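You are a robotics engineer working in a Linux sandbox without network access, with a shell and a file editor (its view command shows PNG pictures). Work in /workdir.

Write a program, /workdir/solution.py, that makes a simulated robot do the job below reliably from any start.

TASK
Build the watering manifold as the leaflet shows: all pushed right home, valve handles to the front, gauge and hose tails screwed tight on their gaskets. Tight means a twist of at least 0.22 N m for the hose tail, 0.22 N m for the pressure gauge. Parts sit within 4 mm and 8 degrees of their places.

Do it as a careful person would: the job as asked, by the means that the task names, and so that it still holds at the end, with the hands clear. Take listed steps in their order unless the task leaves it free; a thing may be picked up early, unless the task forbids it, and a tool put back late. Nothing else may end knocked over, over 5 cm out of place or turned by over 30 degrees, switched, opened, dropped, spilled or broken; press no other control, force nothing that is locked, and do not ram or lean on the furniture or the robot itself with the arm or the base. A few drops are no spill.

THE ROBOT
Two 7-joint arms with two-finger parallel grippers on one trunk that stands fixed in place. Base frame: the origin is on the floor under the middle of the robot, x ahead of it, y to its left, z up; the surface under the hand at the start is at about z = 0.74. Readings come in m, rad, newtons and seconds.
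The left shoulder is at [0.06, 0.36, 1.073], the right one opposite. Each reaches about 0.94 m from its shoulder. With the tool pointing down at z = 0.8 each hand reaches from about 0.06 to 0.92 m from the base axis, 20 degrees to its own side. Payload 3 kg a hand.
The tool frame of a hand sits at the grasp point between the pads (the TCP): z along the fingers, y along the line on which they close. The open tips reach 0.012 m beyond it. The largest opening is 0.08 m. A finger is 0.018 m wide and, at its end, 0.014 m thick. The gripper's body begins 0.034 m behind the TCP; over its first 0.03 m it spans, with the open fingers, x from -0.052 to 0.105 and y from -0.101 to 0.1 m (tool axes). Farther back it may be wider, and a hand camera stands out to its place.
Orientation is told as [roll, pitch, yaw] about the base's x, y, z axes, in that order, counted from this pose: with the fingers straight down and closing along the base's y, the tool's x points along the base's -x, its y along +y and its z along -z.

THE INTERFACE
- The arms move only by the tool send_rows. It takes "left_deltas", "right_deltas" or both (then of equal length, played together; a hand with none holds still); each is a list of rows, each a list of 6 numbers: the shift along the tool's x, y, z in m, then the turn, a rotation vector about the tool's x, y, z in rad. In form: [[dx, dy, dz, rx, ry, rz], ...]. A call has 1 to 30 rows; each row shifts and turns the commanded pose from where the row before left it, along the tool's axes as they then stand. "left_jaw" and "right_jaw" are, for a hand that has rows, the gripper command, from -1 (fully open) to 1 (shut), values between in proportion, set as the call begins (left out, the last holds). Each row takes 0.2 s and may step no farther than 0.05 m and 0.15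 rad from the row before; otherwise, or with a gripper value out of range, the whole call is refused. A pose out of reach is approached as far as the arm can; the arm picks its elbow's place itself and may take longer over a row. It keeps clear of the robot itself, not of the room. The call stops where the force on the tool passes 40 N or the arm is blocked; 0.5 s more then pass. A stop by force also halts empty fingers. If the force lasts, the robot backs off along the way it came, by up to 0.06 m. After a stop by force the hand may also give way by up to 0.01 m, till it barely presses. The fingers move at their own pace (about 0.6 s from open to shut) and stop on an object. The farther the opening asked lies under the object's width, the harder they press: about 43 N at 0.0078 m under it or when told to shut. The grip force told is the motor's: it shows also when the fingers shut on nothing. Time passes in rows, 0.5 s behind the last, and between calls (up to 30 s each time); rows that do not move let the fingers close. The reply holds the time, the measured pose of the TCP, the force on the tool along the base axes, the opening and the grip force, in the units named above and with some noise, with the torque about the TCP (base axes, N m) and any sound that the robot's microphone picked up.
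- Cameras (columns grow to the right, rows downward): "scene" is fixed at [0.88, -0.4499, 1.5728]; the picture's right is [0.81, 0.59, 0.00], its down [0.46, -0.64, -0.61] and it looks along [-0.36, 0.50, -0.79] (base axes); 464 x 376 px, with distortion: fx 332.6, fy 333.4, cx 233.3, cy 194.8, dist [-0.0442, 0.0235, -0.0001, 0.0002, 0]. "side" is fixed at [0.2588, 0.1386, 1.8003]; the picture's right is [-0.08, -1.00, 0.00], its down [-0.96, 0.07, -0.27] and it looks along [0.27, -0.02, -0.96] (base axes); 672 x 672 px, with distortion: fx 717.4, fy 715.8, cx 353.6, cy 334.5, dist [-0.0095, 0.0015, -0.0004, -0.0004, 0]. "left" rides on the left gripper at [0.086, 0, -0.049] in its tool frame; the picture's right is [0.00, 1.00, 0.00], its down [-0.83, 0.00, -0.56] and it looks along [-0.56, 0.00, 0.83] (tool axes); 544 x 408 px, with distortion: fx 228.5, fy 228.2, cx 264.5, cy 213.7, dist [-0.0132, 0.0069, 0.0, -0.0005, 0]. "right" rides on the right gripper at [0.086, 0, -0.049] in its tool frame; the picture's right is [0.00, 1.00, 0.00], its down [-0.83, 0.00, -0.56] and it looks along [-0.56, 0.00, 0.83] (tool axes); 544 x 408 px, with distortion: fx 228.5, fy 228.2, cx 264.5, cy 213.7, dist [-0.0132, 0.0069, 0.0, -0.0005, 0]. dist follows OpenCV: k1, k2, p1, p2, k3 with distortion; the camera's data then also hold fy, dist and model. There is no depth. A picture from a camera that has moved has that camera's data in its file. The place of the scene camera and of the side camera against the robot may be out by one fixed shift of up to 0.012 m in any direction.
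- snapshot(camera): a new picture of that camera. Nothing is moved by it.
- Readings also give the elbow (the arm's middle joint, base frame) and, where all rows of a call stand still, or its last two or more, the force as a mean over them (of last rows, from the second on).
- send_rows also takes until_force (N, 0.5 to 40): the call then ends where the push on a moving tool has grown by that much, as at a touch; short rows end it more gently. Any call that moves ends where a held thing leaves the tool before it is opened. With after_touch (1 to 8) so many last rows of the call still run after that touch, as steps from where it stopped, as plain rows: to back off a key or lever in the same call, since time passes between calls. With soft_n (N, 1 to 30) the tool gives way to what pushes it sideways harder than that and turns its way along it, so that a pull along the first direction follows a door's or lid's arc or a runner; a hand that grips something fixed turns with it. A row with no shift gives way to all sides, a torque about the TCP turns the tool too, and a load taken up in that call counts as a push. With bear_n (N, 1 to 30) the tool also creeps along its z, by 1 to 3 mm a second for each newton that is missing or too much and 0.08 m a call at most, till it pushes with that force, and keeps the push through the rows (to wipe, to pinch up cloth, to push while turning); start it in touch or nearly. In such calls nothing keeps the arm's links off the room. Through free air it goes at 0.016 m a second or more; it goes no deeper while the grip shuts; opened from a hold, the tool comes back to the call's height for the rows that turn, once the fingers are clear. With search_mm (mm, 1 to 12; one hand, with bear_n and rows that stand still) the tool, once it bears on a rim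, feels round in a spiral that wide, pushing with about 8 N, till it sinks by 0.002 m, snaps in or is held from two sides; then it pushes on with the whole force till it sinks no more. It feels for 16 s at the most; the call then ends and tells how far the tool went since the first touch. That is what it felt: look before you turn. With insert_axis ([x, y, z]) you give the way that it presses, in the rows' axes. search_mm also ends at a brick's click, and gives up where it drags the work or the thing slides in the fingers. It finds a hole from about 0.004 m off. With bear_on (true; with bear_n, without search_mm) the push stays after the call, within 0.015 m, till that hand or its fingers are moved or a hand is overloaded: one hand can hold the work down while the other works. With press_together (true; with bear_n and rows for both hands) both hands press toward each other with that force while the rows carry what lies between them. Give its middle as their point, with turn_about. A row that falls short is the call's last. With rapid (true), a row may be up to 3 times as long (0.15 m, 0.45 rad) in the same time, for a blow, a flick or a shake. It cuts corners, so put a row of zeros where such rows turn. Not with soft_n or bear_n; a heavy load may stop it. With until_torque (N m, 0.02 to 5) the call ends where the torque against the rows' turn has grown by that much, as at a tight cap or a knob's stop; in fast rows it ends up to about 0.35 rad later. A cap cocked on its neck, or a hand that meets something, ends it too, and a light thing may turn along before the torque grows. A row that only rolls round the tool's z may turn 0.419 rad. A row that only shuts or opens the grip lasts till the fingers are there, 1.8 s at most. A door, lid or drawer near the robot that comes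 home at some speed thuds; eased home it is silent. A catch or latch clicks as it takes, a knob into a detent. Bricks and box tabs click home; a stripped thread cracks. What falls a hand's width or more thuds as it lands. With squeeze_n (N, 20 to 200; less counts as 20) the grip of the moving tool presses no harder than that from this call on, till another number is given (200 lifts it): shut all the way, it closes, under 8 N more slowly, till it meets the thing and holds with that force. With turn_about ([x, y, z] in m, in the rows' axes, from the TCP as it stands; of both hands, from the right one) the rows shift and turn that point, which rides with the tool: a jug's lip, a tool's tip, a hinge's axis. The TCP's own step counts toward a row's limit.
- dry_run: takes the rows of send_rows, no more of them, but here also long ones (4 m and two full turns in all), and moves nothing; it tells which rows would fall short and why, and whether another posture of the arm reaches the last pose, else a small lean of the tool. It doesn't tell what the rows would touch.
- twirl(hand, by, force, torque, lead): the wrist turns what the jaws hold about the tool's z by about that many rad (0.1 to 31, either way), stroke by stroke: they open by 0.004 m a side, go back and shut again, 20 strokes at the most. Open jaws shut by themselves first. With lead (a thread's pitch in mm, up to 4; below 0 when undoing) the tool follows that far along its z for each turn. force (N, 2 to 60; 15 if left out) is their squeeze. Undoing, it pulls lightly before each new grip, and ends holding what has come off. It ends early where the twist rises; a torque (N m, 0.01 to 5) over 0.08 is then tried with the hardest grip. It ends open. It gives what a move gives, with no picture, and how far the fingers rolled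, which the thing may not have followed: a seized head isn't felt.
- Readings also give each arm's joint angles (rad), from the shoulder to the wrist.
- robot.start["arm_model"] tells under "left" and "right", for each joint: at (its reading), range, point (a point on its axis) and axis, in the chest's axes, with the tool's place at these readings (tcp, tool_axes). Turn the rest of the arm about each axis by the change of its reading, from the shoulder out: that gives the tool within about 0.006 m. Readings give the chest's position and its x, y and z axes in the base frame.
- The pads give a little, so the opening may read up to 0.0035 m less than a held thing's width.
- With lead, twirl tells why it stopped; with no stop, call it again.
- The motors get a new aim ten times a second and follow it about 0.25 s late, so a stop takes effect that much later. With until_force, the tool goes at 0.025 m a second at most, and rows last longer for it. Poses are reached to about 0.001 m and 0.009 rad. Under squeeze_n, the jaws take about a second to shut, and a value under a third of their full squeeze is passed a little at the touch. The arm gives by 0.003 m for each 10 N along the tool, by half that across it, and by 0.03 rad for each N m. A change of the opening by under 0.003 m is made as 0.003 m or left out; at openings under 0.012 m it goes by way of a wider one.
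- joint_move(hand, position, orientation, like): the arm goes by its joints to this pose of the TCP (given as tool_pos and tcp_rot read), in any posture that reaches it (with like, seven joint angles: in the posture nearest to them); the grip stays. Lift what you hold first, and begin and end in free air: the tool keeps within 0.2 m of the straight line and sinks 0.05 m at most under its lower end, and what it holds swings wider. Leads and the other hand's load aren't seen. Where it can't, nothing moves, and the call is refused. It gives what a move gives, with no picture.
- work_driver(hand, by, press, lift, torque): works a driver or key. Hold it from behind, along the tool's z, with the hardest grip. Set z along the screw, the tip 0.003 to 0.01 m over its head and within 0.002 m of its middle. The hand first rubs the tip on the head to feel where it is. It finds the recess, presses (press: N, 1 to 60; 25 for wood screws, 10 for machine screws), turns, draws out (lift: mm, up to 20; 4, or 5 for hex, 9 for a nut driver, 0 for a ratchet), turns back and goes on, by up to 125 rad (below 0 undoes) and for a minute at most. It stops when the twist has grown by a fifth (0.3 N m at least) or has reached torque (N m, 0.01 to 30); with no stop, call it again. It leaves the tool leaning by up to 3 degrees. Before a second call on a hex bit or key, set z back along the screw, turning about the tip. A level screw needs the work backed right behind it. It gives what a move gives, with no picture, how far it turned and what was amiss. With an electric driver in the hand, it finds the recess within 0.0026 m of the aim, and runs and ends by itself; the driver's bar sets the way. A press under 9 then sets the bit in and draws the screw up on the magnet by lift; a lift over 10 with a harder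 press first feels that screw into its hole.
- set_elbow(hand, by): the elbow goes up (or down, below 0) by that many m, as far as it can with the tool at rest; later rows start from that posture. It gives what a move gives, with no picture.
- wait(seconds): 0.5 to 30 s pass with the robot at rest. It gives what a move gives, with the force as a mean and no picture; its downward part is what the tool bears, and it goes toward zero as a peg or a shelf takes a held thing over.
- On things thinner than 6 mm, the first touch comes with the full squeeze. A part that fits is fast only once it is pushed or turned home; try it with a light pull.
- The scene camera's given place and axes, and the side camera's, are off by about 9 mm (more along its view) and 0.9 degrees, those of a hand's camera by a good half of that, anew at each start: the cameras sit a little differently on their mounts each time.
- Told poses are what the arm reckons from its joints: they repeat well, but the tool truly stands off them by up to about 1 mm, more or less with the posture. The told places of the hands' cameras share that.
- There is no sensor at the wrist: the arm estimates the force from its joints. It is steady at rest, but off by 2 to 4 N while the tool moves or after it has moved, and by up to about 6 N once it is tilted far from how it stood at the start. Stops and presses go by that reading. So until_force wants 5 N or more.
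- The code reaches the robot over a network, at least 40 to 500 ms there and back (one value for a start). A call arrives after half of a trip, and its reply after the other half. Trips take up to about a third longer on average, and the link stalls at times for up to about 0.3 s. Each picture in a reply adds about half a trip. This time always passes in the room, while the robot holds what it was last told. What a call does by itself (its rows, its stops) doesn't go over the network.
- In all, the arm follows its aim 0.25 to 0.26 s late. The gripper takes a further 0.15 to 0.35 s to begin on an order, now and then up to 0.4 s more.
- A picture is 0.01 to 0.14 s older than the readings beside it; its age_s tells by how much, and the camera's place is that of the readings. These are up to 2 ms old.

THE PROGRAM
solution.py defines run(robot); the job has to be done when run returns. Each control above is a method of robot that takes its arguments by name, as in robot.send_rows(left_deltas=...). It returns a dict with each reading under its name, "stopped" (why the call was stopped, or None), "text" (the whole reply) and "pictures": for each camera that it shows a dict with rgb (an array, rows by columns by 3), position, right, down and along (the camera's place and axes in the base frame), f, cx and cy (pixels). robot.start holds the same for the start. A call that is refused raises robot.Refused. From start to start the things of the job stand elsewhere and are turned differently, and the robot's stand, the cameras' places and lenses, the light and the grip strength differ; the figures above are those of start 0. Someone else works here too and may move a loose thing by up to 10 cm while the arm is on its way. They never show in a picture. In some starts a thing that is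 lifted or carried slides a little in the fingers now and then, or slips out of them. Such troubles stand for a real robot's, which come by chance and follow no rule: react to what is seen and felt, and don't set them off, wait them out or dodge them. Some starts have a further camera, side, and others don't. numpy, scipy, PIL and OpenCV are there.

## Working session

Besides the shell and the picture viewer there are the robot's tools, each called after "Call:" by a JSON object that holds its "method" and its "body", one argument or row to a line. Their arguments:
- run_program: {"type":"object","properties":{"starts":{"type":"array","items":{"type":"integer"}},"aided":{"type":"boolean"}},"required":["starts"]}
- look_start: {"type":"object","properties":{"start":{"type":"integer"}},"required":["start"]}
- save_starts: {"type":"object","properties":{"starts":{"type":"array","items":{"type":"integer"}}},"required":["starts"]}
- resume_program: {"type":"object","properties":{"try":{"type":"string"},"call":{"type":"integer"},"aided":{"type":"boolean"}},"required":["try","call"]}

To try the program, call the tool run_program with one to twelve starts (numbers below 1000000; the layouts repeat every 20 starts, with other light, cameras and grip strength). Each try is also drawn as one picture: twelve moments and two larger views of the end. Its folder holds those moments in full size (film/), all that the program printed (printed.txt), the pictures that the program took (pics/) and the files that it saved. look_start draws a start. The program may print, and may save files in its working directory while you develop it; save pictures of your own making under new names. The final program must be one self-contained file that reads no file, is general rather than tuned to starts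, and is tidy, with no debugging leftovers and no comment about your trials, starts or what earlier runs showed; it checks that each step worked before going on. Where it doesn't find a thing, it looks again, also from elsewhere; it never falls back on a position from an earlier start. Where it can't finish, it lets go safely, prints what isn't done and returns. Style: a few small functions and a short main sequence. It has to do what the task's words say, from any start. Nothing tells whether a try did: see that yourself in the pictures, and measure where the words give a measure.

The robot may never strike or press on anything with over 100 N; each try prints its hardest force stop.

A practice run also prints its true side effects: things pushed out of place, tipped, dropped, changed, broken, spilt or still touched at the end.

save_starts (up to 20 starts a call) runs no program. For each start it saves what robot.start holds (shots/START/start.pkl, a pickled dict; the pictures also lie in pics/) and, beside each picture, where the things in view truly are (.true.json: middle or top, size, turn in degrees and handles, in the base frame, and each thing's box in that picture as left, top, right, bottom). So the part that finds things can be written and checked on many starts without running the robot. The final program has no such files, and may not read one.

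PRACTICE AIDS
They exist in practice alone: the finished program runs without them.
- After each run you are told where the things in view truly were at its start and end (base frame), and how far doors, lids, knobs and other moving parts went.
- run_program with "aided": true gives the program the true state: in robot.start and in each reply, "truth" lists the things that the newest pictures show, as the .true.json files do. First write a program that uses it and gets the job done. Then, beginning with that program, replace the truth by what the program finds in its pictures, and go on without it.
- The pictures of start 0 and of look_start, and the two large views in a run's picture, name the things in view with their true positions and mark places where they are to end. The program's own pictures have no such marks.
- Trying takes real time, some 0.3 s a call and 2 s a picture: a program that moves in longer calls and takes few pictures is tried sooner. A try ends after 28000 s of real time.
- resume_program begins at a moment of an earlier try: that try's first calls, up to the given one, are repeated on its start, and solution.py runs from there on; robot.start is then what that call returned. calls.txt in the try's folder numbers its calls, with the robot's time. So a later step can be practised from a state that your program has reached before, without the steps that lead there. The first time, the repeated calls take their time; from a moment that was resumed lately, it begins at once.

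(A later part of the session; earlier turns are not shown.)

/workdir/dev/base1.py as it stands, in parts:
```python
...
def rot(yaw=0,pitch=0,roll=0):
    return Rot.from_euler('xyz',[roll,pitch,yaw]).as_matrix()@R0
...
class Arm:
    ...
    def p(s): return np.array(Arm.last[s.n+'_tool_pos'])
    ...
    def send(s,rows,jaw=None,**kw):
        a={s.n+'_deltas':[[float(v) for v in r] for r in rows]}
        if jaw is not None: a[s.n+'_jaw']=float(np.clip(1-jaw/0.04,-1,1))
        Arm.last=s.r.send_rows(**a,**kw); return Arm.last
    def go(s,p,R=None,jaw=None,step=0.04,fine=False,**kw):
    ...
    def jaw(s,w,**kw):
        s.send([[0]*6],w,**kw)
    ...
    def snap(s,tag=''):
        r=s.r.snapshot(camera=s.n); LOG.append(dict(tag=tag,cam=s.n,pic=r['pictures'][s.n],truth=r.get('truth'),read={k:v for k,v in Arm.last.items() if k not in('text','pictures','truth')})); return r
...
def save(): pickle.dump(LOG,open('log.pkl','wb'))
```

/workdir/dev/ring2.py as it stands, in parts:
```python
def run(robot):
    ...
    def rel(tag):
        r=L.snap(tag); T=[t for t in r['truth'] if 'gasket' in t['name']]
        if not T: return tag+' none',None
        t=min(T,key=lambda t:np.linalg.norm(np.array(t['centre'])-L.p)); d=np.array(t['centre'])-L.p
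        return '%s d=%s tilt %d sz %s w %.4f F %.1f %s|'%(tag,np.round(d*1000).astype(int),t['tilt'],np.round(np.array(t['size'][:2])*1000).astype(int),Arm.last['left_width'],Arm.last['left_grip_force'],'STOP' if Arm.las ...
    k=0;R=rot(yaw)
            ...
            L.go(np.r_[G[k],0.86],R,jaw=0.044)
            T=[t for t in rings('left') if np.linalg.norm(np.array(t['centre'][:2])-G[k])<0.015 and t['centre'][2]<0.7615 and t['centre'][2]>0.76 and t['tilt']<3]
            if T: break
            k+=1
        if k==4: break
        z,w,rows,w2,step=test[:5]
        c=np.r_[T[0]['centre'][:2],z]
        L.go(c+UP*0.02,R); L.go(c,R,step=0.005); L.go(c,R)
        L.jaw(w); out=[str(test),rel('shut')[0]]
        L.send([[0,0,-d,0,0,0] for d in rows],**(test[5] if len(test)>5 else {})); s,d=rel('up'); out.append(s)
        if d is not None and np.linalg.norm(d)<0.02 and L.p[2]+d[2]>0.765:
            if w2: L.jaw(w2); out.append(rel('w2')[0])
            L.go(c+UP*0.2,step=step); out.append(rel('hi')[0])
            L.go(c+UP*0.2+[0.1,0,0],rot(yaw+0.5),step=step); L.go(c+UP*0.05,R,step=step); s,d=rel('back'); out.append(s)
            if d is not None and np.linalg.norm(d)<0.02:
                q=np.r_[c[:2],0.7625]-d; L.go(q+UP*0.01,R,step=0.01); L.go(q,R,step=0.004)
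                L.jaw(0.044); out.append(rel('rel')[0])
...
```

View /workdir/v/a.png

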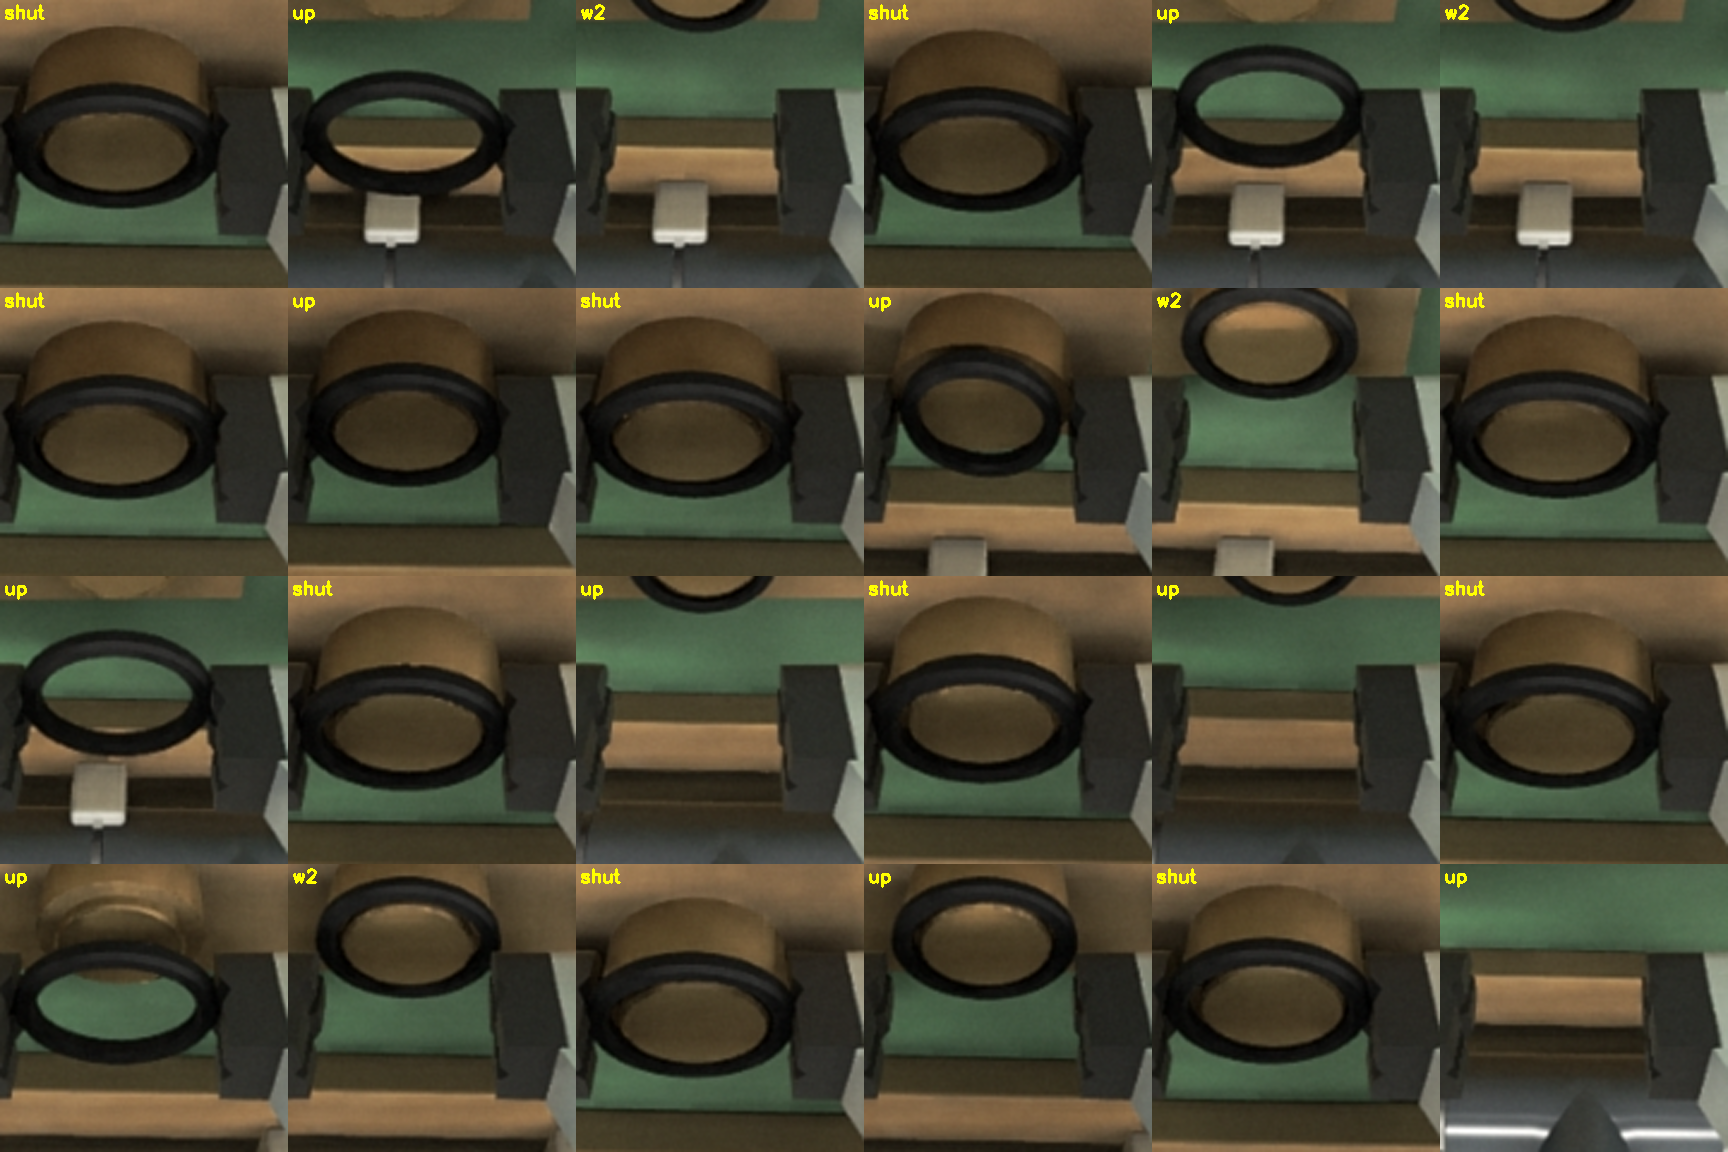

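```bash
cd /workdir; (cat dev/base1.py; echo "S=[0.005]*3; TESTS=[(0.764,w,S,None,0.04) for w in (0.0335,0.0338,0.0341,0.0333,0.0335,0.0338)]+[(0.7625,w,S,None,0.04) for w in (0.0335,0.0338,0.0328,0.0325)]+[(0.767,w,S,None,0.04) for w in (0.0335,0.0338)]"; cat dev/ring2.py) | sed "s/tilt %d sz %s w/t%d%s w/; s/np.round(np.array(t\['size'\]\[:2\])\*1000).astype(int)/''/; s/out=\[str(test)/out=[str(test[:2])/" > solution.py
```

```text
(no output)
```

Call:
{"method": "run_program", "body": {
  "starts": [13],
  "aided": true
}}

```text
start 13: the program ran to its end; ended at 243 s after 191 calls; force stops 0; side effects: none; picture: runs/014_start13/film.png
truly, at the start (base frame, m): white riser middle [0.323, 0.193, 0.775], turned -66.0 degrees; red outlet valve middle [0.617, 0.327, 0.778], turned 158.0 degrees; black gasket middle [0.438, 0.149, 0.761], turned -88.0 degrees; white riser middle [0.347, 0.106, 0.775], turned -89.0 degrees; blue outlet valve middle [0.574, 0.406, 0.778], turned 93.0 degrees; black gasket middle [0.441, 0.084, 0.761], turned -88.0 degrees; white riser middle [0.405, 0.334, 0.775], turned 27.0 degrees; yellow outlet valve middle [0.455, 0.253, 0.778], turned -94.0 degrees; black gasket middle [0.443, 0.019, 0.761], turned -88.0 degrees; white riser middle [0.376, -0.196, 0.775], turned 93.0 degrees; threaded adaptor middle [0.756, -0.163, 0.765], turned -160.0 degrees; black gasket middle [0.445, -0.046, 0.761], turned -88.0 degrees; grey stop end middle [0.504, -0.326, 0.754], turned -51.0 degrees; hose tail middle [0.37, 0.02, 0.754], turned 57.0 degrees; hose tail middle [0.369, -0.084, 0.761], turned -67.0 degrees; hose tail middle [0.484, -0.195, 0.761], turned -113.0 degrees
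truly, at the end (base frame, m): white riser middle [0.323, 0.193, 0.775], turned -66.0 degrees; red outlet valve middle [0.617, 0.327, 0.778], turned 158.0 degrees; black gasket middle [0.438, 0.148, 0.761], turned -88.0 degrees; white riser middle [0.347, 0.106, 0.775], turned -89.0 degrees; blue outlet valve middle [0.574, 0.406, 0.778], turned 93.0 degrees; black gasket middle [0.441, 0.084, 0.761], turned -88.0 degrees; white riser middle [0.405, 0.334, 0.775], turned 27.0 degrees; yellow outlet valve middle [0.457, 0.255, 0.778], turned -96.0 degrees; black gasket middle [0.443, 0.019, 0.761], turned -88.0 degrees; white riser middle [0.376, -0.196, 0.775], turned 93.0 degrees; threaded adaptor middle [0.756, -0.163, 0.765], turned -160.0 degrees; black gasket middle [0.445, -0.046, 0.761], turned -88.0 degrees; grey stop end middle [0.504, -0.326, 0.754], turned -51.0 degrees; hose tail middle [0.37, 0.02, 0.754], turned 57.0 degrees; hose tail middle [0.369, -0.084, 0.761], turned -67.0 degrees; hose tail middle [0.484, -0.195, 0.761], turned -113.0 degrees
0 (0.764, 0.0335) shut d=[ 0  0 -3] t0 w 0.0339 F 0.0 | up d=[  0   0 -18] t0 w 0.0339 F 0.0 |
0 (0.764, 0.0338) shut d=[ 0  0 -3] t0 w 0.0339 F 0.0 | up d=[ -1   0 -18] t0 w 0.0339 F 0.0 |
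0 (0.764, 0.0341) shut d=[ 1  0 -3] t0 w 0.0339 F 0.0 | up d=[  0   0 -18] t0 w 0.0339 F 0.0 |
0 (0.764, 0.0333) shut d=[-1  0 -3] t0 w 0.0336 F 2.0 | up d=[-1  0 -6] t0 w 0.0336 F 1.1 | hi d=[-1  0 -6] t0 w 0.0339 F 2.9 | back d=[ 0  0 -7] t1 w 0.0339 F 2.3 | rel d=[-1  0 -9] t0 w 0.0437 F 0.1 |
GO [0.438  0.1491 0.7658] t 94.4 p [0.438  0.1502 0.7709] rot [-0.003, -0.002, 0.038] F [-4.0, 2.4, 13.7] T [0.02, -0.06, -0.09] w 0.0339 0.1  
0 (0.764, 0.0335) shut d=[ 0  0 -3] t0 w 0.0339 F 0.5 | up d=[ 0  0 -3] t0 w 0.0339 F 0.2 | hi d=[ 1  0 -2] t0 w 0.0339 F 0.2 | back d=[ 0  0 -3] t0 w 0.0339 F 0.4 | rel d=[  0   0 -10] t0 w 0.0437 F 0.0 |
GO [0.438 0.149 0.864] t 99.3 p [0.4383 0.1493 0.8585] rot [-0.007, -0.002, 0.039] F [-0.4, -1.2, -1.5] T [0.17, -0.15, -0.11] w 0.0437 0.1  
0 (0.764, 0.0338) shut d=[ 0 -1 -3] t0 w 0.0339 F 0.4 | up d=[ 0 -1 -7] t0 w 0.0339 F 0.1 | hi d=[ 0  0 -6] t0 w 0.0339 F 0.1 | back d=[-1  0 -6] t1 w 0.0339 F 0.0 | rel d=[-1  0 -7] t0 w 0.0437 F 0.0 |
0 (0.7625, 0.0335) shut d=[ 0  0 -2] t0 w 0.0339 F 0.1 | up d=[ 1  0 -2] t1 w 0.0339 F 0.1 | hi d=[ 1  0 -2] t1 w 0.0339 F 0.2 | back d=[ 1  0 -1] t0 w 0.0339 F 0.3 | rel d=[ 1  0 -4] t0 w 0.0437 F 0.2 |
0 (0.7625, 0.0338) shut d=[ 0  0 -1] t0 w 0.0339 F 0.2 | up d=[ 1  0 -9] t0 w 0.0339 F 0.0 | hi d=[   0    2 -201] t0 w 0.0339 F 0.0 | back d=[  1   3 -51] t0 w 0.0339 F 0.0 |
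0 (0.7625, 0.0328) shut d=[ 1  0 -2] t1 w 0.0336 F 3.4 | up d=[ 2  0 -9] t0 w 0.0328 F 0.2 STOP|
0 (0.7625, 0.0325) shut d=[ 0 -1 -2] t0 w 0.0336 F 5.9 | up d=[-1  1 -5] t1 w 0.0319 F 1.1 STOP| hi d=[  -2   -1 -201] t0 w 0.0316 F 0.1 | back d=[  0  -1 -50] t0 w 0.0316 F 0.1 |
0 (0.767, 0.0335) shut d=[ 0 -1 -6] t0 w 0.0339 F 1.2 | up d=[ 0 -1 -6] t0 w 0.0339 F 1.5 | hi d=[ 0  0 -6] t0 w 0.0339 F 0.6 | back d=[ 0  0 -6] t0 w 0.0339 F 1.2 | rel d=[-1  0 -9] t0 w 0.0440 F 0.0 |
0 (0.767, 0.0338) shut d=[ 1  0 -6] t0 w 0.0339 F 0.5 | up d=[  1   0 -21] t0 w 0.0339 F 0.1 |
```

```bash
cd /workdir; cat > dev/ring3.py <<'EOF'
def run(robot):
    rng=np.random.default_rng(int(abs(robot.start['left_tool_pos'][0])*1e4)+SEED)
    L=Arm(robot,'left');A=Arm(robot,'right'); Arm.last=robot.wait(seconds=0.5)
    A.go([0.45,-0.35,1.05])
    def rings(cam='left'): return [t for t in robot.snapshot(camera=cam)['truth'] if 'gasket' in t['name']]
    L.go([0.45,0.1,1.0])
    G=sorted([t['centre'][:2] for t in rings()],key=lambda c:-c[1]); yaw=np.arctan2(G[0][1]-G[3][1],G[0][0]-G[3][0])-np.pi/2
    def rel():
        T=rings()
        if not T: return np.ones(3),0
        t=min(T,key=lambda t:np.linalg.norm(np.array(t['centre'])-L.p)); return np.array(t['centre'])-L.p,t['tilt']
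    k=0;R=rot(yaw); res=[]
    for n in range(N):
        while k<4:
            L.go(np.r_[G[k],0.79 if n and k==k0 else 0.9],R,jaw=0.044)
            T=[t for t in rings('left') if np.linalg.norm(np.array(t['centre'][:2])-G[k])<0.015 and t['centre'][2]<0.7615 and t['centre'][2]>0.76 and t['tilt']<3]
            if T: break
            k+=1; L.go(np.r_[L.p[:2],0.9])
        if k==4: break
        k0=k
        z=rng.choice(ZS); w=rng.choice(WS)
        c=np.r_[T[0]['centre'][:2],z]
        L.go(c+UP*0.02,R); L.go(c,R,step=0.007); L.go(c,R)
        L.jaw(w); o=dict(z=z,w=w,F0=Arm.last['left_grip_force'],w0=Arm.last['left_width'],d0=rel()[0][2])
        if o['F0']<6:
            L.send([[0,0,-0.005,0,0,0]]*3); d,t=rel(); o.update(d1=d[2],F1=Arm.last['left_grip_force'],t1=t)
            if L.p[2]+d[2]>0.765:
                L.go(c+UP*0.06); L.go(c+UP*0.06+[0.0,0,0],rot(yaw+0.4)); Arm.last=robot.wait(seconds=4); L.go(c+UP*0.02,R); d,t=rel(); o.update(d2=d[2],F2=Arm.last['left_grip_force'],t2=t)
                L.go(c+UP*0.002,R,step=0.005,until_force=6)
        res.append(o); L.jaw(0.044)
    pickle.dump(res,open('res.pkl','wb'))
EOF
(cat dev/base1.py; echo "SEED=0;N=36;ZS=[0.7625,0.765,0.7675];WS=[0.0329,0.0331,0.0332,0.0333,0.0334,0.0335]"; cat dev/ring3.py) > solution.py
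cat > dev/res3.py <<'EOF'
import pickle,sys,glob
R=[]
for d in sys.argv[1:]:
    R+=[dict(o,s=d[-2:]) for o in pickle.load(open(d+'/res.pkl','rb'))]
for o in sorted(R,key=lambda o:(o['z'],o['F0'])):
    print(o['s'],o['z'],o['w'],'F',o['F0'],o.get('F1'),o.get('F2'),'d',*[round(o[k]*1000) for k in('d0','d1','d2') if k in o],'t',o.get('t1'),o.get('t2'))
EOF
```

```text
(no output)
```

Call:
{"method": "run_program", "body": {
  "starts": [0,4],
  "aided": true
}}

```text
start 0: the program ran to its end; ended at 136 s after 146 calls; force stops 3, the hardest at 41 N; side effects: none; picture: runs/015_start0/film.png
truly, at the start (base frame, m): white riser middle [0.524, 0.283, 0.775], turned 79.0 degrees; red outlet valve middle [0.756, 0.37, 0.778], turned -83.0 degrees; black gasket middle [0.516, 0.181, 0.761], turned -94.0 degrees; white riser middle [0.669, 0.391, 0.775], turned -35.0 degrees; blue outlet valve middle [0.533, 0.436, 0.778], turned -83.0 degrees; black gasket middle [0.512, 0.116, 0.761], turned -94.0 degrees; white riser middle [0.672, 0.279, 0.775], turned 74.0 degrees; yellow outlet valve middle [0.404, 0.283, 0.778], turned -81.0 degrees; black gasket middle [0.507, 0.051, 0.761], turned -94.0 degrees; white riser middle [0.492, 0.377, 0.775], turned -22.0 degrees; threaded adaptor middle [0.702, -0.305, 0.765], turned -90.0 degrees; black gasket middle [0.502, -0.014, 0.761], turned -94.0 degrees; grey stop end middle [0.461, -0.094, 0.754], turned 76.0 degrees; hose tail middle [0.392, 0.045, 0.761], turned -66.0 degrees; hose tail middle [0.528, -0.115, 0.761], turned -66.0 degrees; hose tail middle [0.396, -0.062, 0.761], turned -96.0 degrees
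truly, at the end (base frame, m): white riser middle [0.522, 0.288, 0.775], turned 81.0 degrees; red outlet valve middle [0.756, 0.37, 0.778], turned -83.0 degrees; black gasket middle [0.514, 0.186, 0.762], turned -95.0 degrees; white riser middle [0.669, 0.391, 0.775], turned -35.0 degrees; blue outlet valve middle [0.533, 0.436, 0.778], turned -83.0 degrees; black gasket middle [0.511, 0.115, 0.761], turned -60.0 degrees; white riser middle [0.672, 0.279, 0.775], turned 74.0 degrees; yellow outlet valve middle [0.404, 0.283, 0.778], turned -81.0 degrees; black gasket middle [0.507, 0.067, 0.758], turned -93.0 degrees; white riser middle [0.492, 0.377, 0.775], turned -22.0 degrees; threaded adaptor middle [0.702, -0.305, 0.765], turned -90.0 degrees; black gasket middle [0.501, 0.003, 0.759], turned -71.0 degrees; grey stop end middle [0.461, -0.094, 0.754], turned 76.0 degrees; hose tail middle [0.392, 0.045, 0.761], turned -66.0 degrees; hose tail middle [0.528, -0.115, 0.761], turned -66.0 degrees; hose tail middle [0.396, -0.062, 0.761], turned -96.0 degrees
4 0.0  
GO [0.516  0.182  0.7625] t 17.9 p [0.5182 0.1816 0.771 ] rot [0.049, -0.011, -0.07] F [-1.4, -0.6, 17.3] T [1.63, -0.3, 0.01] w 0.044 0.0  
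GO [0.516  0.182  0.7625] t 18.6 p [0.5189 0.1812 0.7715] rot [0.042, -0.009, -0.063] F [-3.6, -1.0, 33.4] T [3.05, -0.42, 0.12] w 0.044 0.0  
GO [0.516  0.183  0.7625] t 26.2 p [0.5183 0.1833 0.7718] rot [0.044, -0.012, -0.072] F [-1.4, -0.9, 19.7] T [1.71, -0.16, 0.09] w 0.044 0.0  
GO [0.516  0.183  0.7625] t 27.2 p [0.5187 0.1827 0.7709] rot [0.066, -0.01, -0.072] F [-0.3, -1.1, 0.3] T [0.03, -0.13, -0.05] w 0.044 0.1 stopped in row 1 (left hand): the force on the tool passed its limit at 41 N (the readings are from after the stop) [sync] 
GO [0.517  0.183  0.7675] t 33.3 p [0.5169 0.1837 0.7753] rot [0.009, 0.0, -0.077] F [0.9, -1.2, -0.9] T [0.14, 0.01, -0.07] w 0.044 0.1 stopped in row 3 (left hand): the force on the tool passed its limit at 40 N (the readings are from after the stop) [sync] 
GO [0.517  0.183  0.7675] t 34.1 p [0.5183 0.1825 0.7736] rot [0.023, -0.007, -0.075] F [0.4, -0.8, 10.6] T [1.14, 0.09, 0.04] w 0.044 0.0  
GO [0.515 0.184 0.765] t 40.4 p [0.516  0.1834 0.7739] rot [0.014, -0.003, -0.073] F [0.3, 0.0, 0.9] T [0.08, 0.0, 0.03] w 0.044 0.1 stopped in row 3 (left hand): the force on the tool passed its limit at 40 N (the readings are from after the stop) [sync] 
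GO [0.515 0.184 0.765] t 41.4 p [0.5174 0.1832 0.7723] rot [0.028, -0.009, -0.071] F [0.9, 0.2, 14.1] T [1.35, 0.14, 0.02] w 0.044 0.1  
GO [0.511 0.118 0.785] t 60.0 p [0.5122 0.118  0.8218] rot [0.004, -0.004, 0.295] F [1.3, 0.4, 0.0] T [-0.07, 0.0, -0.01] w 0.0329 0.1 stopped in row 1 (left hand): the held thing left the tool [sync] 
GO [0.511 0.118 0.767] t 63.0 p [0.5112 0.1181 0.7753] rot [0.0, -0.004, -0.037] F [0.6, -0.3, 0.8] T [0.03, 0.02, -0.02] w 0.0329 0.0 stopped in row 11 (left hand): the force on the tool changed by as much as was asked; the commanded pose now lies on the row's line, as far along as the tool got 
GO [0.512 0.118 0.767] t 78.9 p [0.5127 0.1182 0.7749] rot [0.0, 0.002, -0.07] F [1.3, -0.3, -1.3] T [0.02, 0.09, 0.05] w 0.0329 0.1 stopped in row 4 (left hand): the force on the tool changed by as much as was asked; the commanded pose now lies on the row's line, as far along as the tool got 
GO [ 0.502  -0.01    0.8275] t 124.4 p [ 0.5022 -0.0093  0.8051] rot [0.0, -0.002, -0.07] F [0.4, -0.7, 0.0] T [0.12, 0.02, 0.04] w 0.0332 1.2 stopped in row 2 (left hand): the held thing left the tool [sync]

start 4: the program ran to its end; ended at 307 s after 264 calls; force stops 0; side effects: none; picture: runs/015_start4/film.png
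truly, at the start (base frame, m): white riser middle [0.624, 0.365, 0.775], turned 35.0 degrees; red outlet valve middle [0.714, 0.268, 0.778], turned 163.0 degrees; black gasket middle [0.52, 0.236, 0.761], turned -88.0 degrees; white riser middle [0.755, 0.092, 0.775], turned -179.0 degrees; blue outlet valve middle [0.692, 0.377, 0.778], turned 166.0 degrees; black gasket middle [0.523, 0.171, 0.761], turned -88.0 degrees; white riser middle [0.393, 0.142, 0.775], turned -83.0 degrees; yellow outlet valve middle [0.417, 0.23, 0.778], turned -86.0 degrees; black gasket middle [0.525, 0.106, 0.761], turned -88.0 degrees; white riser middle [0.46, 0.317, 0.775], turned 35.0 degrees; threaded adaptor middle [0.356, 0.065, 0.765], turned -55.0 degrees; black gasket middle [0.528, 0.041, 0.761], turned -88.0 degrees; grey stop end middle [0.729, 0.031, 0.754], turned 69.0 degrees; hose tail middle [0.449, 0.064, 0.761], turned -100.0 degrees; hose tail middle [0.517, -0.079, 0.754], turned 7.0 degrees; hose tail middle [0.365, -0.111, 0.754], turned -162.0 degrees
truly, at the end (base frame, m): white riser middle [0.624, 0.365, 0.775], turned 35.0 degrees; red outlet valve middle [0.714, 0.268, 0.778], turned 163.0 degrees; black gasket middle [0.519, 0.25, 0.758], turned -85.0 degrees; white riser middle [0.755, 0.092, 0.775], turned -179.0 degrees; blue outlet valve middle [0.692, 0.377, 0.778], turned 166.0 degrees; black gasket middle [0.517, 0.164, 0.759], turned -55.0 degrees; white riser middle [0.393, 0.142, 0.775], turned -83.0 degrees; yellow outlet valve middle [0.417, 0.23, 0.778], turned -86.0 degrees; black gasket middle [0.525, 0.112, 0.762], turned -87.0 degrees; white riser middle [0.46, 0.317, 0.775], turned 35.0 degrees; threaded adaptor middle [0.356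, 0.065, 0.765], turned -55.0 degrees; black gasket middle [0.529, 0.036, 0.76], turned -66.0 degrees; grey stop end middle [0.729, 0.031, 0.754], turned 69.0 degrees; hose tail middle [0.449, 0.064, 0.761], turned -100.0 degrees; hose tail middle [0.517, -0.079, 0.754], turned 7.0 degrees; hose tail middle [0.365, -0.111, 0.754], turned -162.0 degrees
GO [0.52   0.236  0.8275] t 16.4 p [0.5206 0.2351 0.8275] rot [-0.004, -0.003, 0.148] F [0.8, 0.6, 1.1] T [0.02, -0.19, -0.05] w 0.0331 0.0 stopped in row 1 (left hand): the held thing left the tool [sync] 
GO [0.523 0.171 0.767] t 104.7 p [0.5231 0.1712 0.7736] rot [0.004, -0.002, 0.047] F [0.8, 0.9, -0.1] T [0.09, -0.16, -0.08] w 0.0329 0.0 stopped in row 4 (left hand): the force on the tool changed by as much as was asked; the commanded pose now lies on the row's line, as far along as the tool got 
GO [0.524 0.109 0.785] t 185.2 p [0.5237 0.1096 0.8142] rot [0.0, 0.002, 0.335] F [0.0, 0.5, 0.5] T [0.08, -0.11, 0.14] w 0.0331 1.0 stopped in row 1 (left hand): the held thing left the tool [sync] 
GO [0.524 0.109 0.767] t 188.5 p [0.524  0.1083 0.7695] rot [0.002, 0.003, 0.052] F [0.4, -0.5, 1.0] T [0.16, -0.22, 0.02] w 0.0336 3.3 stopped in row 10 (left hand): the force on the tool changed by as much as was asked; the commanded pose now lies on the row's line, as far along as the tool got 
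GO [0.529 0.043 0.767] t 303.3 p [0.5294 0.0426 0.7713] rot [0.002, 0.0, 0.044] F [-0.1, 0.5, 1.3] T [0.17, -0.08, 0.04] w 0.0329 0.1 stopped in row 4 (left hand): the force on the tool changed by as much as was asked; the commanded pose now lies on the row's line, as far along as the tool got
```

```bash
cd /workdir; python3 dev/res3.py $(ls -d runs/* | tail -2)
```

```text
t4 0.7625 0.0334 F 2.4 2.5 2.9 d -1 -1 -2 t 0 0
t0 0.7625 0.0329 F 2.9 0.1 None d -10 -14 t 0 None
t4 0.7625 0.0333 F 2.9 3.4 3.1 d -1 -1 -1 t 0 1
t0 0.7625 0.0329 F 3.4 0.1 None d -10 -24 t 0 None
t4 0.7625 0.0334 F 32.7 None None d -2 t None None
t4 0.765 0.0334 F 0.1 0.5 0.8 d -3 -3 -4 t 0 1
t4 0.765 0.0334 F 0.3 0.6 0.5 d -4 -4 -4 t 0 0
t4 0.765 0.0332 F 2.8 1.9 0.1 d -3 -5 -23 t 0 7
t4 0.765 0.0332 F 3.0 1.8 1.0 d -3 -6 -9 t 1 1
t4 0.765 0.0331 F 3.0 3.4 3.4 d -4 -5 -5 t 0 1
t0 0.765 0.0332 F 3.1 0.2 0.1 d -4 -7 -61 t 1 0
t0 0.765 0.0334 F 3.2 0.2 None d -11 -12 t 9 None
t0 0.765 0.0334 F 3.2 0.0 None d -11 -19 t 5 None
t0 0.765 0.0333 F 3.3 2.4 3.3 d -3 -5 -6 t 0 1
t4 0.765 0.0331 F 3.4 1.6 0.0 d -4 -6 -23 t 0 8
t4 0.765 0.0332 F 3.5 3.8 3.5 d -4 -5 -6 t 0 0
t0 0.765 0.0331 F 5.4 0.0 0.0 d -4 -8 -23 t 1 0
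t4 0.765 0.0332 F 33.7 None None d -4 t None None
t4 0.7675 0.0334 F 1.8 2.9 0.2 d -6 -6 -30 t 0 32
t4 0.7675 0.0333 F 2.0 2.0 1.7 d -7 -6 -6 t 0 0
t4 0.7675 0.0331 F 2.4 2.6 3.2 d -6 -6 -6 t 0 0
t0 0.7675 0.0334 F 3.0 0.0 None d -12 -22 t 0 None
t4 0.7675 0.0333 F 3.0 3.5 2.9 d -6 -6 -6 t 0 1
t4 0.7675 0.0332 F 4.0 0.5 0.9 d -6 -9 -10 t 1 1
t0 0.7675 0.0329 F 4.1 0.6 0.1 d -7 -10 -30 t 0 32
t0 0.7675 0.0332 F 4.3 2.7 0.0 d -7 -8 -30 t 0 32
t4 0.7675 0.0333 F 33.8 None None d -6 t None None
```

```bash
cd /workdir; cat > dev/ring4.py <<'EOF'
def run(robot):
    L=Arm(robot,'left');A=Arm(robot,'right'); Arm.last=robot.wait(seconds=0.5)
    A.go([0.45,-0.35,1.05])
    def rings(cam='left'): return [t for t in robot.snapshot(camera=cam)['truth'] if 'gasket' in t['name']]
    L.go([0.45,0.1,1.0])
    G=sorted([t['centre'][:2] for t in rings()],key=lambda c:-c[1]); yaw=np.arctan2(G[0][1]-G[3][1],G[0][0]-G[3][0])-np.pi/2
    def rel(tag=''):
        T=[t for t in L.snap(tag)['truth'] if 'gasket' in t['name']]
        t=min(T,key=lambda t:np.linalg.norm(np.array(t['centre'])-L.p)); return '%s d %s t%d y%d w %.4f F %.1f'%(tag,np.round(1000*(np.array(t['centre'])-L.p)).astype(int),t['tilt'],t['yaw'],Arm.last['left_width'],Arm.last['left_grip_force'])
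    c=np.r_[G[2],0.765]; L.go(c+UP*0.1,rot(yaw),jaw=0.044); L.go(c+UP*0.02); L.go(c,step=0.005)
    for a in np.arange(-20,21,4):
        L.go(c,rot(yaw+np.radians(a))); o=[]
        for i in range(3):
            L.jaw(0.0315); o.append((Arm.last['left_width'],Arm.last['left_grip_force'])); L.jaw(0.040)
        print(a,o)
    L.go(c+UP*0.1,rot(yaw),jaw=0.044)
    for k,kw in [(1,dict(w=0)),(2,dict(w=0.02)),(3,dict(w=0,squeeze_n=20)),(0,dict(w=0.026))]:
        c=np.r_[G[k],0.763]; L.go(c+UP*0.1,rot(yaw),jaw=0.044); L.go(c+UP*0.02); L.go(c,step=0.005); L.go(c)
        for i in range(8):
            L.jaw(0.0334)
            if 0.4<Arm.last['left_grip_force']<2.5: break
            L.jaw(0.040)
        L.send([[0,0,-0.005,0,0,0]]*3); a=rel('up')
        L.jaw(**kw); b=rel('sq'); Arm.last=robot.wait(seconds=3); print(kw,a,'|',b,'|',rel('wait'))
        L.jaw(0.044,squeeze_n=200); print(rel('open')); L.go(c+UP*0.1)
    save()
EOF
(cat dev/base1.py dev/ring4.py) > solution.py
```

```text
(no output)
```

Call:
{"method": "run_program", "body": {
  "starts": [4],
  "aided": true
}}

```text
start 4: the program ran to its end; ended at 185 s after 141 calls; force stops 0; side effects: none; picture: runs/016_start4/film.png
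truly, at the start (base frame, m): white riser middle [0.624, 0.365, 0.775], turned 35.0 degrees; red outlet valve middle [0.714, 0.268, 0.778], turned 163.0 degrees; black gasket middle [0.52, 0.236, 0.761], turned -88.0 degrees; white riser middle [0.755, 0.092, 0.775], turned -179.0 degrees; blue outlet valve middle [0.692, 0.377, 0.778], turned 166.0 degrees; black gasket middle [0.523, 0.171, 0.761], turned -88.0 degrees; white riser middle [0.393, 0.142, 0.775], turned -83.0 degrees; yellow outlet valve middle [0.417, 0.23, 0.778], turned -86.0 degrees; black gasket middle [0.525, 0.106, 0.761], turned -88.0 degrees; white riser middle [0.46, 0.317, 0.775], turned 35.0 degrees; threaded adaptor middle [0.356, 0.065, 0.765], turned -55.0 degrees; black gasket middle [0.528, 0.041, 0.761], turned -88.0 degrees; grey stop end middle [0.729, 0.031, 0.754], turned 69.0 degrees; hose tail middle [0.449, 0.064, 0.761], turned -100.0 degrees; hose tail middle [0.517, -0.079, 0.754], turned 7.0 degrees; hose tail middle [0.365, -0.111, 0.754], turned -162.0 degrees
truly, at the end (base frame, m): white riser middle [0.624, 0.365, 0.775], turned 35.0 degrees; red outlet valve middle [0.714, 0.268, 0.778], turned 163.0 degrees; black gasket middle [0.521, 0.236, 0.761], turned -88.0 degrees; white riser middle [0.755, 0.092, 0.775], turned -179.0 degrees; blue outlet valve middle [0.692, 0.377, 0.778], turned 166.0 degrees; black gasket middle [0.523, 0.171, 0.761], turned -88.0 degrees; white riser middle [0.393, 0.142, 0.775], turned -83.0 degrees; yellow outlet valve middle [0.419, 0.23, 0.778], turned -86.0 degrees; black gasket middle [0.525, 0.106, 0.761], turned -88.0 degrees; white riser middle [0.46, 0.317, 0.775], turned 35.0 degrees; threaded adaptor middle [0.356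, 0.065, 0.765], turned -55.0 degrees; black gasket middle [0.528, 0.041, 0.761], turned -88.0 degrees; grey stop end middle [0.729, 0.031, 0.754], turned 69.0 degrees; hose tail middle [0.449, 0.064, 0.761], turned -100.0 degrees; hose tail middle [0.517, -0.079, 0.754], turned 7.0 degrees; hose tail middle [0.365, -0.111, 0.754], turned -162.0 degrees
-20 [(0.034, 16.7), (0.034, 17.3), (0.034, 16.7)]
-16 [(0.034, 17.1), (0.034, 17.1), (0.034, 17.1)]
-12 [(0.034, 17.4), (0.034, 17.5), (0.034, 17.4)]
-8 [(0.0338, 13.8), (0.0338, 14.2), (0.0338, 13.3)]
-4 [(0.0334, 13.2), (0.0334, 12.9), (0.0334, 13.4)]
0 [(0.0334, 11.4), (0.0334, 10.9), (0.0334, 11.4)]
4 [(0.0334, 14.1), (0.0334, 13.8), (0.0334, 13.4)]
8 [(0.0338, 13.8), (0.0338, 16.6), (0.0338, 16.9)]
12 [(0.034, 17.5), (0.034, 17.1), (0.034, 17.6)]
16 [(0.034, 17.5), (0.034, 17.6), (0.034, 17.0)]
20 [(0.034, 17.0), (0.034, 16.9), (0.034, 16.9)]
{'w': 0} up d [ 0  0 -5] t0 y-88 w 0.0336 F 2.5 | sq d [  0  -1 -17] t0 y-88 w 0.0135 F 0.0 | wait d [  0  -1 -17] t0 y-88 w 0.0000 F 27.8
open d [  0  -1 -17] t0 y-88 w 0.0443 F 0.1
{'w': 0.02} up d [ 0  0 -5] t0 y-87 w 0.0334 F 0.4 | sq d [  0   0 -17] t0 y-88 w 0.0203 F 0.0 | wait d [  0   0 -17] t0 y-88 w 0.0203 F 0.0
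open d [  0   0 -17] t0 y-88 w 0.0445 F 0.0
{'w': 0, 'squeeze_n': 20} up d [ 1  0 -2] t0 y-88 w 0.0338 F 1.4 | sq d [  1   0 -17] t0 y-88 w 0.0000 F 20.3 | wait d [  1   0 -17] t0 y-88 w 0.0000 F 20.7
open d [  0   0 -17] t0 y-88 w 0.0441 F 0.1
{'w': 0.026} up d [ 0  0 -4] t2 y-87 w 0.0336 F 2.1 | sq d [  0   0 -12] t0 y-88 w 0.0270 F 0.1 | wait d [  0   0 -12] t0 y-88 w 0.0249 F 2.6
open d [  0   0 -14] t0 y-88 w 0.0439 F 0.1
```

```bash
cd /workdir; sed -n '/^def run/,$p' runs/009_start0/solution.py | head -50; tail -12 runs/009_start0/printed.txt | cut -c1-330; tail -8 runs/007_start0/printed.txt | cut -c1-200
```

```text
def run(robot):
    L=Arm(robot,'left');A=Arm(robot,'right'); Arm.last=robot.wait(seconds=0.5)
    A.go([0.45,-0.3,1.05])
    G=[(0.516,0.181),(0.512,0.116),(0.507,0.051),(0.502,-0.014)]
    for k in range(3):
        c=np.r_[G[k],0.769]; R=rot(0)
        L.go([0.5,G[k][1],1.0],R,jaw=0.048); L.go(c+UP*0.03,R,fine=True); L.go(c,R,fine=True); 
        if k==0: L.jaw(0.031)
        elif k==1: L.jaw(0,squeeze_n=20)
        else: L.jaw(0,squeeze_n=200)
        L.show('ring'); L.go(c+UP*0.04); L.snap('ring held'); L.show('lifted'); L.truth('gasket',c)
        L.go(c+UP*0.2); e=np.array([MX,SY[k],0.917+0.002+0.0085+0.003]); L.go(e+UP*0.03,R); L.go(e,R,fine=True); L.snap('ring before'); L.truth('gasket',e)
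        for i in range(6):
            L.send([[0,0,0.003,0,0,0]]); L.show('step')
            if Arm.last['left_wrist_force'][2]>7: break
        L.truth('gasket',e); L.jaw(0.048); L.go(L.p+UP*0.05); L.snap('ring on'); L.truth('gasket',e)
    c=np.array([0.392,0.045,0.756]); L.go([0.392,0.045,1.0],R,jaw=0.052); L.go(c+UP*0.05,R,fine=True); L.go(c); L.jaw(0); L.show('tail')
    L.go(c+UP*0.25); e=np.array([MX,SY[0],0.917+0.016+0.004]); L.go(e+UP*0.04,R); L.go(e,R,fine=True); L.snap('tail before'); L.truth('tail',e)
    for i in range(8):
        L.send([[0,0,0.002,0,0,0]]); L.show('step')
        if Arm.last['left_wrist_force'][2]>7: break
    L.truth('tail',e)
    for i in range(3):
        Arm.last=robot.twirl(hand='left',by=6.3,force=20,torque=0.3,lead=1.8); L.show('twirl'); L.truth('tail',e); L.truth('red');L.truth('gasket',e); L.snap('twirled')
    save()
twirl t 429.2 p [0.618  0.2438 0.9277] rot [-0.002, 0.005, 3.124] F [0.5, 0.4, -0.2] T [-0.1, 0.0, 0.02] w 0.0536 0.1  {'fingers rolled': 6.301, 'strokes': 3}
   TRUTH hose tail [0.618, 0.243, 0.935] -63.0 0
   TRUTH red outlet valve [0.624, 0.251, 0.879] 144.0 0
   TRUTH black gasket [0.512, 0.171, 0.759] -99.0 32
twirl t 460.7 p [0.6179 0.2412 0.9277] rot [-0.002, 0.005, 3.098] F [0.7, 0.4, -0.8] T [0.05, 0.04, 0.03] w 0.0536 0.1  {'fingers rolled': 6.301, 'strokes': 3}
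   TRUTH hose tail [0.618, 0.242, 0.935] -63.0 0
   TRUTH red outlet valve [0.624, 0.251, 0.879] 145.0 0
   TRUTH black gasket [0.512, 0.171, 0.759] -99.0 32
twirl t 491.4 p [0.6178 0.2422 0.928 ] rot [0.0, 0.004, 3.082] F [0.2, 0.5, -0.9] T [-0.03, 0.02, 0.06] w 0.0536 0.1  {'fingers rolled': 6.301, 'strokes': 3}
   TRUTH hose tail [0.618, 0.242, 0.935] -64.0 0
   TRUTH red outlet valve [0.624, 0.251, 0.879] 144.0 0
   TRUTH black gasket [0.512, 0.171, 0.759] -99.0 32
   TRUTH yellow outlet valve [0.61, 0.053, 0.907] -90.0 0
search t 296.1 p [0.6183 0.0516 0.8905] rot [-0.002, 0.002, 0.0] F [-0.9, 1.1, 2.2] T [0.12, 0.03, 0.02] w 0.0397 43.1 stopped in row 5 (left hand): it sank and bears again, or is held from two sides 
   TRUTH yellow outlet valve [0.608, 0.052, 0.879] -90.0 1
   TRUTH yellow outlet valve [0.608, 0.052, 0.879] -90.0 0
adaptor t 308.4 p [ 0.7018 -0.305   0.7678] rot [0.005, 0.002, 0.0] F [1.3, 2.3, 1.0] T [-0.21, 0.46, 0.05] w 0.0366 42.9  
search t 325.9 p [ 0.6194 -0.0441  0.8688] rot [0.005, -0.007, 1.569] F [2.0, 2.0, -0.9] T [-0.15, 0.29, -0.2] w 0.0366 42.7 stopped in row 5 (right hand): it sank and bears again, or is held from two
   TRUTH threaded adaptor [0.619, -0.043, 0.866] 0.0 1
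   TRUTH threaded adaptor [0.618, -0.042, 0.866] 0.0 0
```

View /workdir/runs/007_start0/film/11_328s.png

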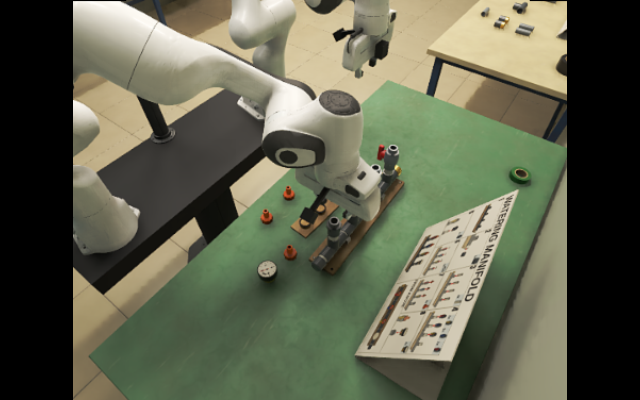

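```bash
cd /workdir; cat > dev/tw1.py <<'EOF'
MX=0.618; SY=[0.2425,0.1475,0.0525,-0.0425]
def run(robot):
    L=Arm(robot,'left');A=Arm(robot,'right'); Arm.last=robot.wait(seconds=0.5)
    A.go(A.p+UP*0.05); A.go([0.45,-0.3,1.05],rot(0))
    G=[(0.516,0.181),(0.512,0.116),(0.507,0.051),(0.502,-0.014)]
    def tr(name,near,arm=L):
        T=[t for t in arm.snap(name)['truth'] if name in t['name']]
        if not T: return None
        t=min(T,key=lambda t:np.linalg.norm(np.array(t['centre'])-near)); return t['centre'],t['yaw'],t['tilt']
    for k in range(4):
        c=np.r_[G[k],0.765]; R=rot(np.radians(-4))
        L.go([0.5,G[k][1],1.0],R,jaw=0.044); L.go(c+UP*0.02,R); L.go(c,R,step=0.006); L.go(c,R)
        for n in range(5):
            for i in range(8):
                L.jaw(0.0334)
                if 0.4<Arm.last['left_grip_force']<2.3: break
                L.jaw(0.040)
            F0=Arm.last['left_grip_force']
            L.send([[0,0,-0.005,0,0,0]]*3); t=tr('gasket',L.p); print(k,'lift',i,F0,Arm.last['left_grip_force'],np.round(1000*(t[0]-L.p)))
            if t[0][2]-L.p[2]>-0.008: break
            L.go(c,R,step=0.005,until_force=6); L.jaw(0.04); L.go(c,R)
        L.go(c+UP*0.19); top=0.917 if k<3 else 0.891
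        e=np.array([MX,SY[k],top+0.012]); R=rot(0 if k<3 else 1.2)
        L.go([MX,SY[k],0.955],R); L.go(e,R,step=0.01); L.go(e,R); print(' before',L.p,tr('gasket',L.p),Arm.last['left_grip_force'])
        L.send([[0,0,0.003,0,0,0]]*4); print(' in',L.p,tr('gasket',L.p),Arm.last['left_grip_force'],Arm.last['left_wrist_force'],Arm.last['stopped'])
        L.jaw(0.044); L.go(L.p+UP*0.03); print(' on',tr('gasket',L.p)); L.go([MX,SY[k],1.0])
    L.go([0.45,0.35,1.0],rot(0))
    save()
EOF
cat dev/base1.py dev/tw1.py > solution.py
```

```text
(no output)
```

Call:
{"method": "resume_program", "body": {
  "try": "runs/007_start0",
  "call": 237,
  "aided": true
}}

```text
start 0: the program ran to its end; ended at 829 s after 484 calls; force stops 0; side effects: none; picture: runs/017_start0/film.png
truly, at the start (base frame, m): white riser middle [0.524, 0.283, 0.775], turned 79.0 degrees; red outlet valve middle [0.756, 0.37, 0.778], turned -83.0 degrees; black gasket middle [0.516, 0.181, 0.761], turned -94.0 degrees; white riser middle [0.669, 0.391, 0.775], turned -35.0 degrees; blue outlet valve middle [0.533, 0.436, 0.778], turned -83.0 degrees; black gasket middle [0.512, 0.116, 0.761], turned -94.0 degrees; white riser middle [0.672, 0.279, 0.775], turned 74.0 degrees; yellow outlet valve middle [0.404, 0.283, 0.778], turned -81.0 degrees; black gasket middle [0.507, 0.051, 0.761], turned -94.0 degrees; white riser middle [0.492, 0.377, 0.775], turned -22.0 degrees; threaded adaptor middle [0.702, -0.305, 0.765], turned -90.0 degrees; black gasket middle [0.502, -0.014, 0.761], turned -94.0 degrees; grey stop end middle [0.461, -0.094, 0.754], turned 76.0 degrees; hose tail middle [0.392, 0.045, 0.761], turned -66.0 degrees; hose tail middle [0.528,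 -0.115, 0.761], turned -66.0 degrees; hose tail middle [0.396, -0.062, 0.761], turned -96.0 degrees
truly, at the end (base frame, m): white riser middle [0.618, 0.148, 0.83], turned 75.0 degrees; red outlet valve middle [0.607, 0.242, 0.879], turned -89.0 degrees; black gasket middle [0.517, 0.182, 0.761], turned -94.0 degrees; white riser middle [0.618, 0.052, 0.83], turned -30.0 degrees; blue outlet valve middle [0.607, 0.147, 0.879], turned -90.0 degrees; black gasket middle [0.512, 0.117, 0.761], turned -94.0 degrees; white riser middle [0.618, 0.242, 0.83], turned 75.0 degrees; yellow outlet valve middle [0.608, 0.052, 0.879], turned -90.0 degrees; black gasket middle [0.507, 0.051, 0.761], turned -94.0 degrees; white riser middle [0.618, -0.042, 0.83], turned -20.0 degrees; threaded adaptor middle [0.618, -0.042, 0.866], turned 0.0 degrees; black gasket middle [0.502, -0.014, 0.761], turned -94.0 degrees; grey stop end middle [0.618, -0.108, 0.776], turned 0.0 degrees; hose tail middle [0.392, 0.045, 0.761], turned -66.0 degrees; hose tail middle [0.528, -0.115, 0.761], turned -66.0 degrees; hose tail middle [0.396, -0.062, 0.761], turned -96.0 degrees
0 lift 7 0.0 0.1 [  0.  -1. -19.]
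0 lift 7 0.0 0.1 [  1.  -0. -19.]
0 lift 7 0.2 0.1 [  0.  -0. -19.]
0 lift 7 0.1 0.2 [  1.   1. -19.]
0 lift 7 0.0 0.0 [  2.  -0. -20.]
 before [0.6181 0.2423 0.9287] ([0.517, 0.181, 0.761], -94.0, 0) 0.0
 in [0.6182 0.2422 0.917 ] ([0.517, 0.181, 0.761], -94.0, 0) 0.2 [1.3, 0.7, 0.3] None
 on ([0.517, 0.181, 0.761], -94.0, 0)
1 lift 7 0.0 0.0 [ -1.   1. -19.]
1 lift 7 0.1 0.1 [ -1.   1. -19.]
1 lift 7 0.0 0.1 [  1.   1. -19.]
1 lift 7 0.1 0.2 [  0.   1. -19.]
1 lift 7 0.1 0.1 [  1.   1. -18.]
 before [0.6181 0.1474 0.9285] ([0.517, 0.182, 0.761], -94.0, 0) 0.0
 in [0.6179 0.1473 0.9166] ([0.517, 0.182, 0.761], -94.0, 0) 0.0 [-0.1, 0.4, 0.5] None
 on ([0.517, 0.182, 0.761], -94.0, 0)
2 lift 7 0.0 0.1 [ -1.  -0. -19.]
2 lift 7 0.1 0.0 [ -0.  -0. -19.]
2 lift 7 0.1 0.1 [ -0.   0. -19.]
2 lift 7 0.0 0.0 [ -0.  -1. -19.]
2 lift 7 0.0 0.1 [ -1.   0. -19.]
 before [0.6184 0.0522 0.9288] ([0.507, 0.051, 0.761], -94.0, 0) 0.2
 in [0.6181 0.0526 0.9165] ([0.507, 0.051, 0.761], -94.0, 0) 0.2 [1.1, -0.1, 1.0] None
 on ([0.507, 0.051, 0.761], -94.0, 0)
3 lift 7 0.1 0.1 [ -0.   0. -19.]
3 lift 7 0.1 0.0 [ -0.  -1. -19.]
3 lift 7 0.0 0.0 [ -0.  -0. -19.]
3 lift 7 0.1 0.1 [ -0.  -0. -19.]
3 lift 7 0.0 0.0 [  0.   0. -19.]
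 before [ 0.6175 -0.0429  0.9025] ([0.502, -0.014, 0.761], -94.0, 0) 0.1
 in [ 0.6176 -0.0429  0.8903] ([0.502, -0.014, 0.761], -94.0, 0) 0.1 [0.1, -0.2, 1.5] None
 on ([0.502, -0.014, 0.761], -94.0, 0)
```

```bash
cd /workdir; python3 - <<'EOF'
s=open('dev/tw1.py').read()
s=s.replace("""            for i in range(8):
                L.jaw(0.0334)
                if 0.4<Arm.last['left_grip_force']<2.3: break
                L.jaw(0.040)
""","""            w=0.032; H=[]
            for i in range(8):
                L.jaw(w); F=Arm.last['left_grip_force']; H.append((round(w*1000,2),F))
                if 0.7<F<1.8: break
                if F<15: w+=(F-1.2)/5500
                L.jaw(0.040)
            print(H)
""").replace("for n in range(5)","for n in range(3)")
open('dev/tw1.py','w').write(s)
EOF
cat dev/base1.py dev/tw1.py > solution.py
```

```text
(no output)
```

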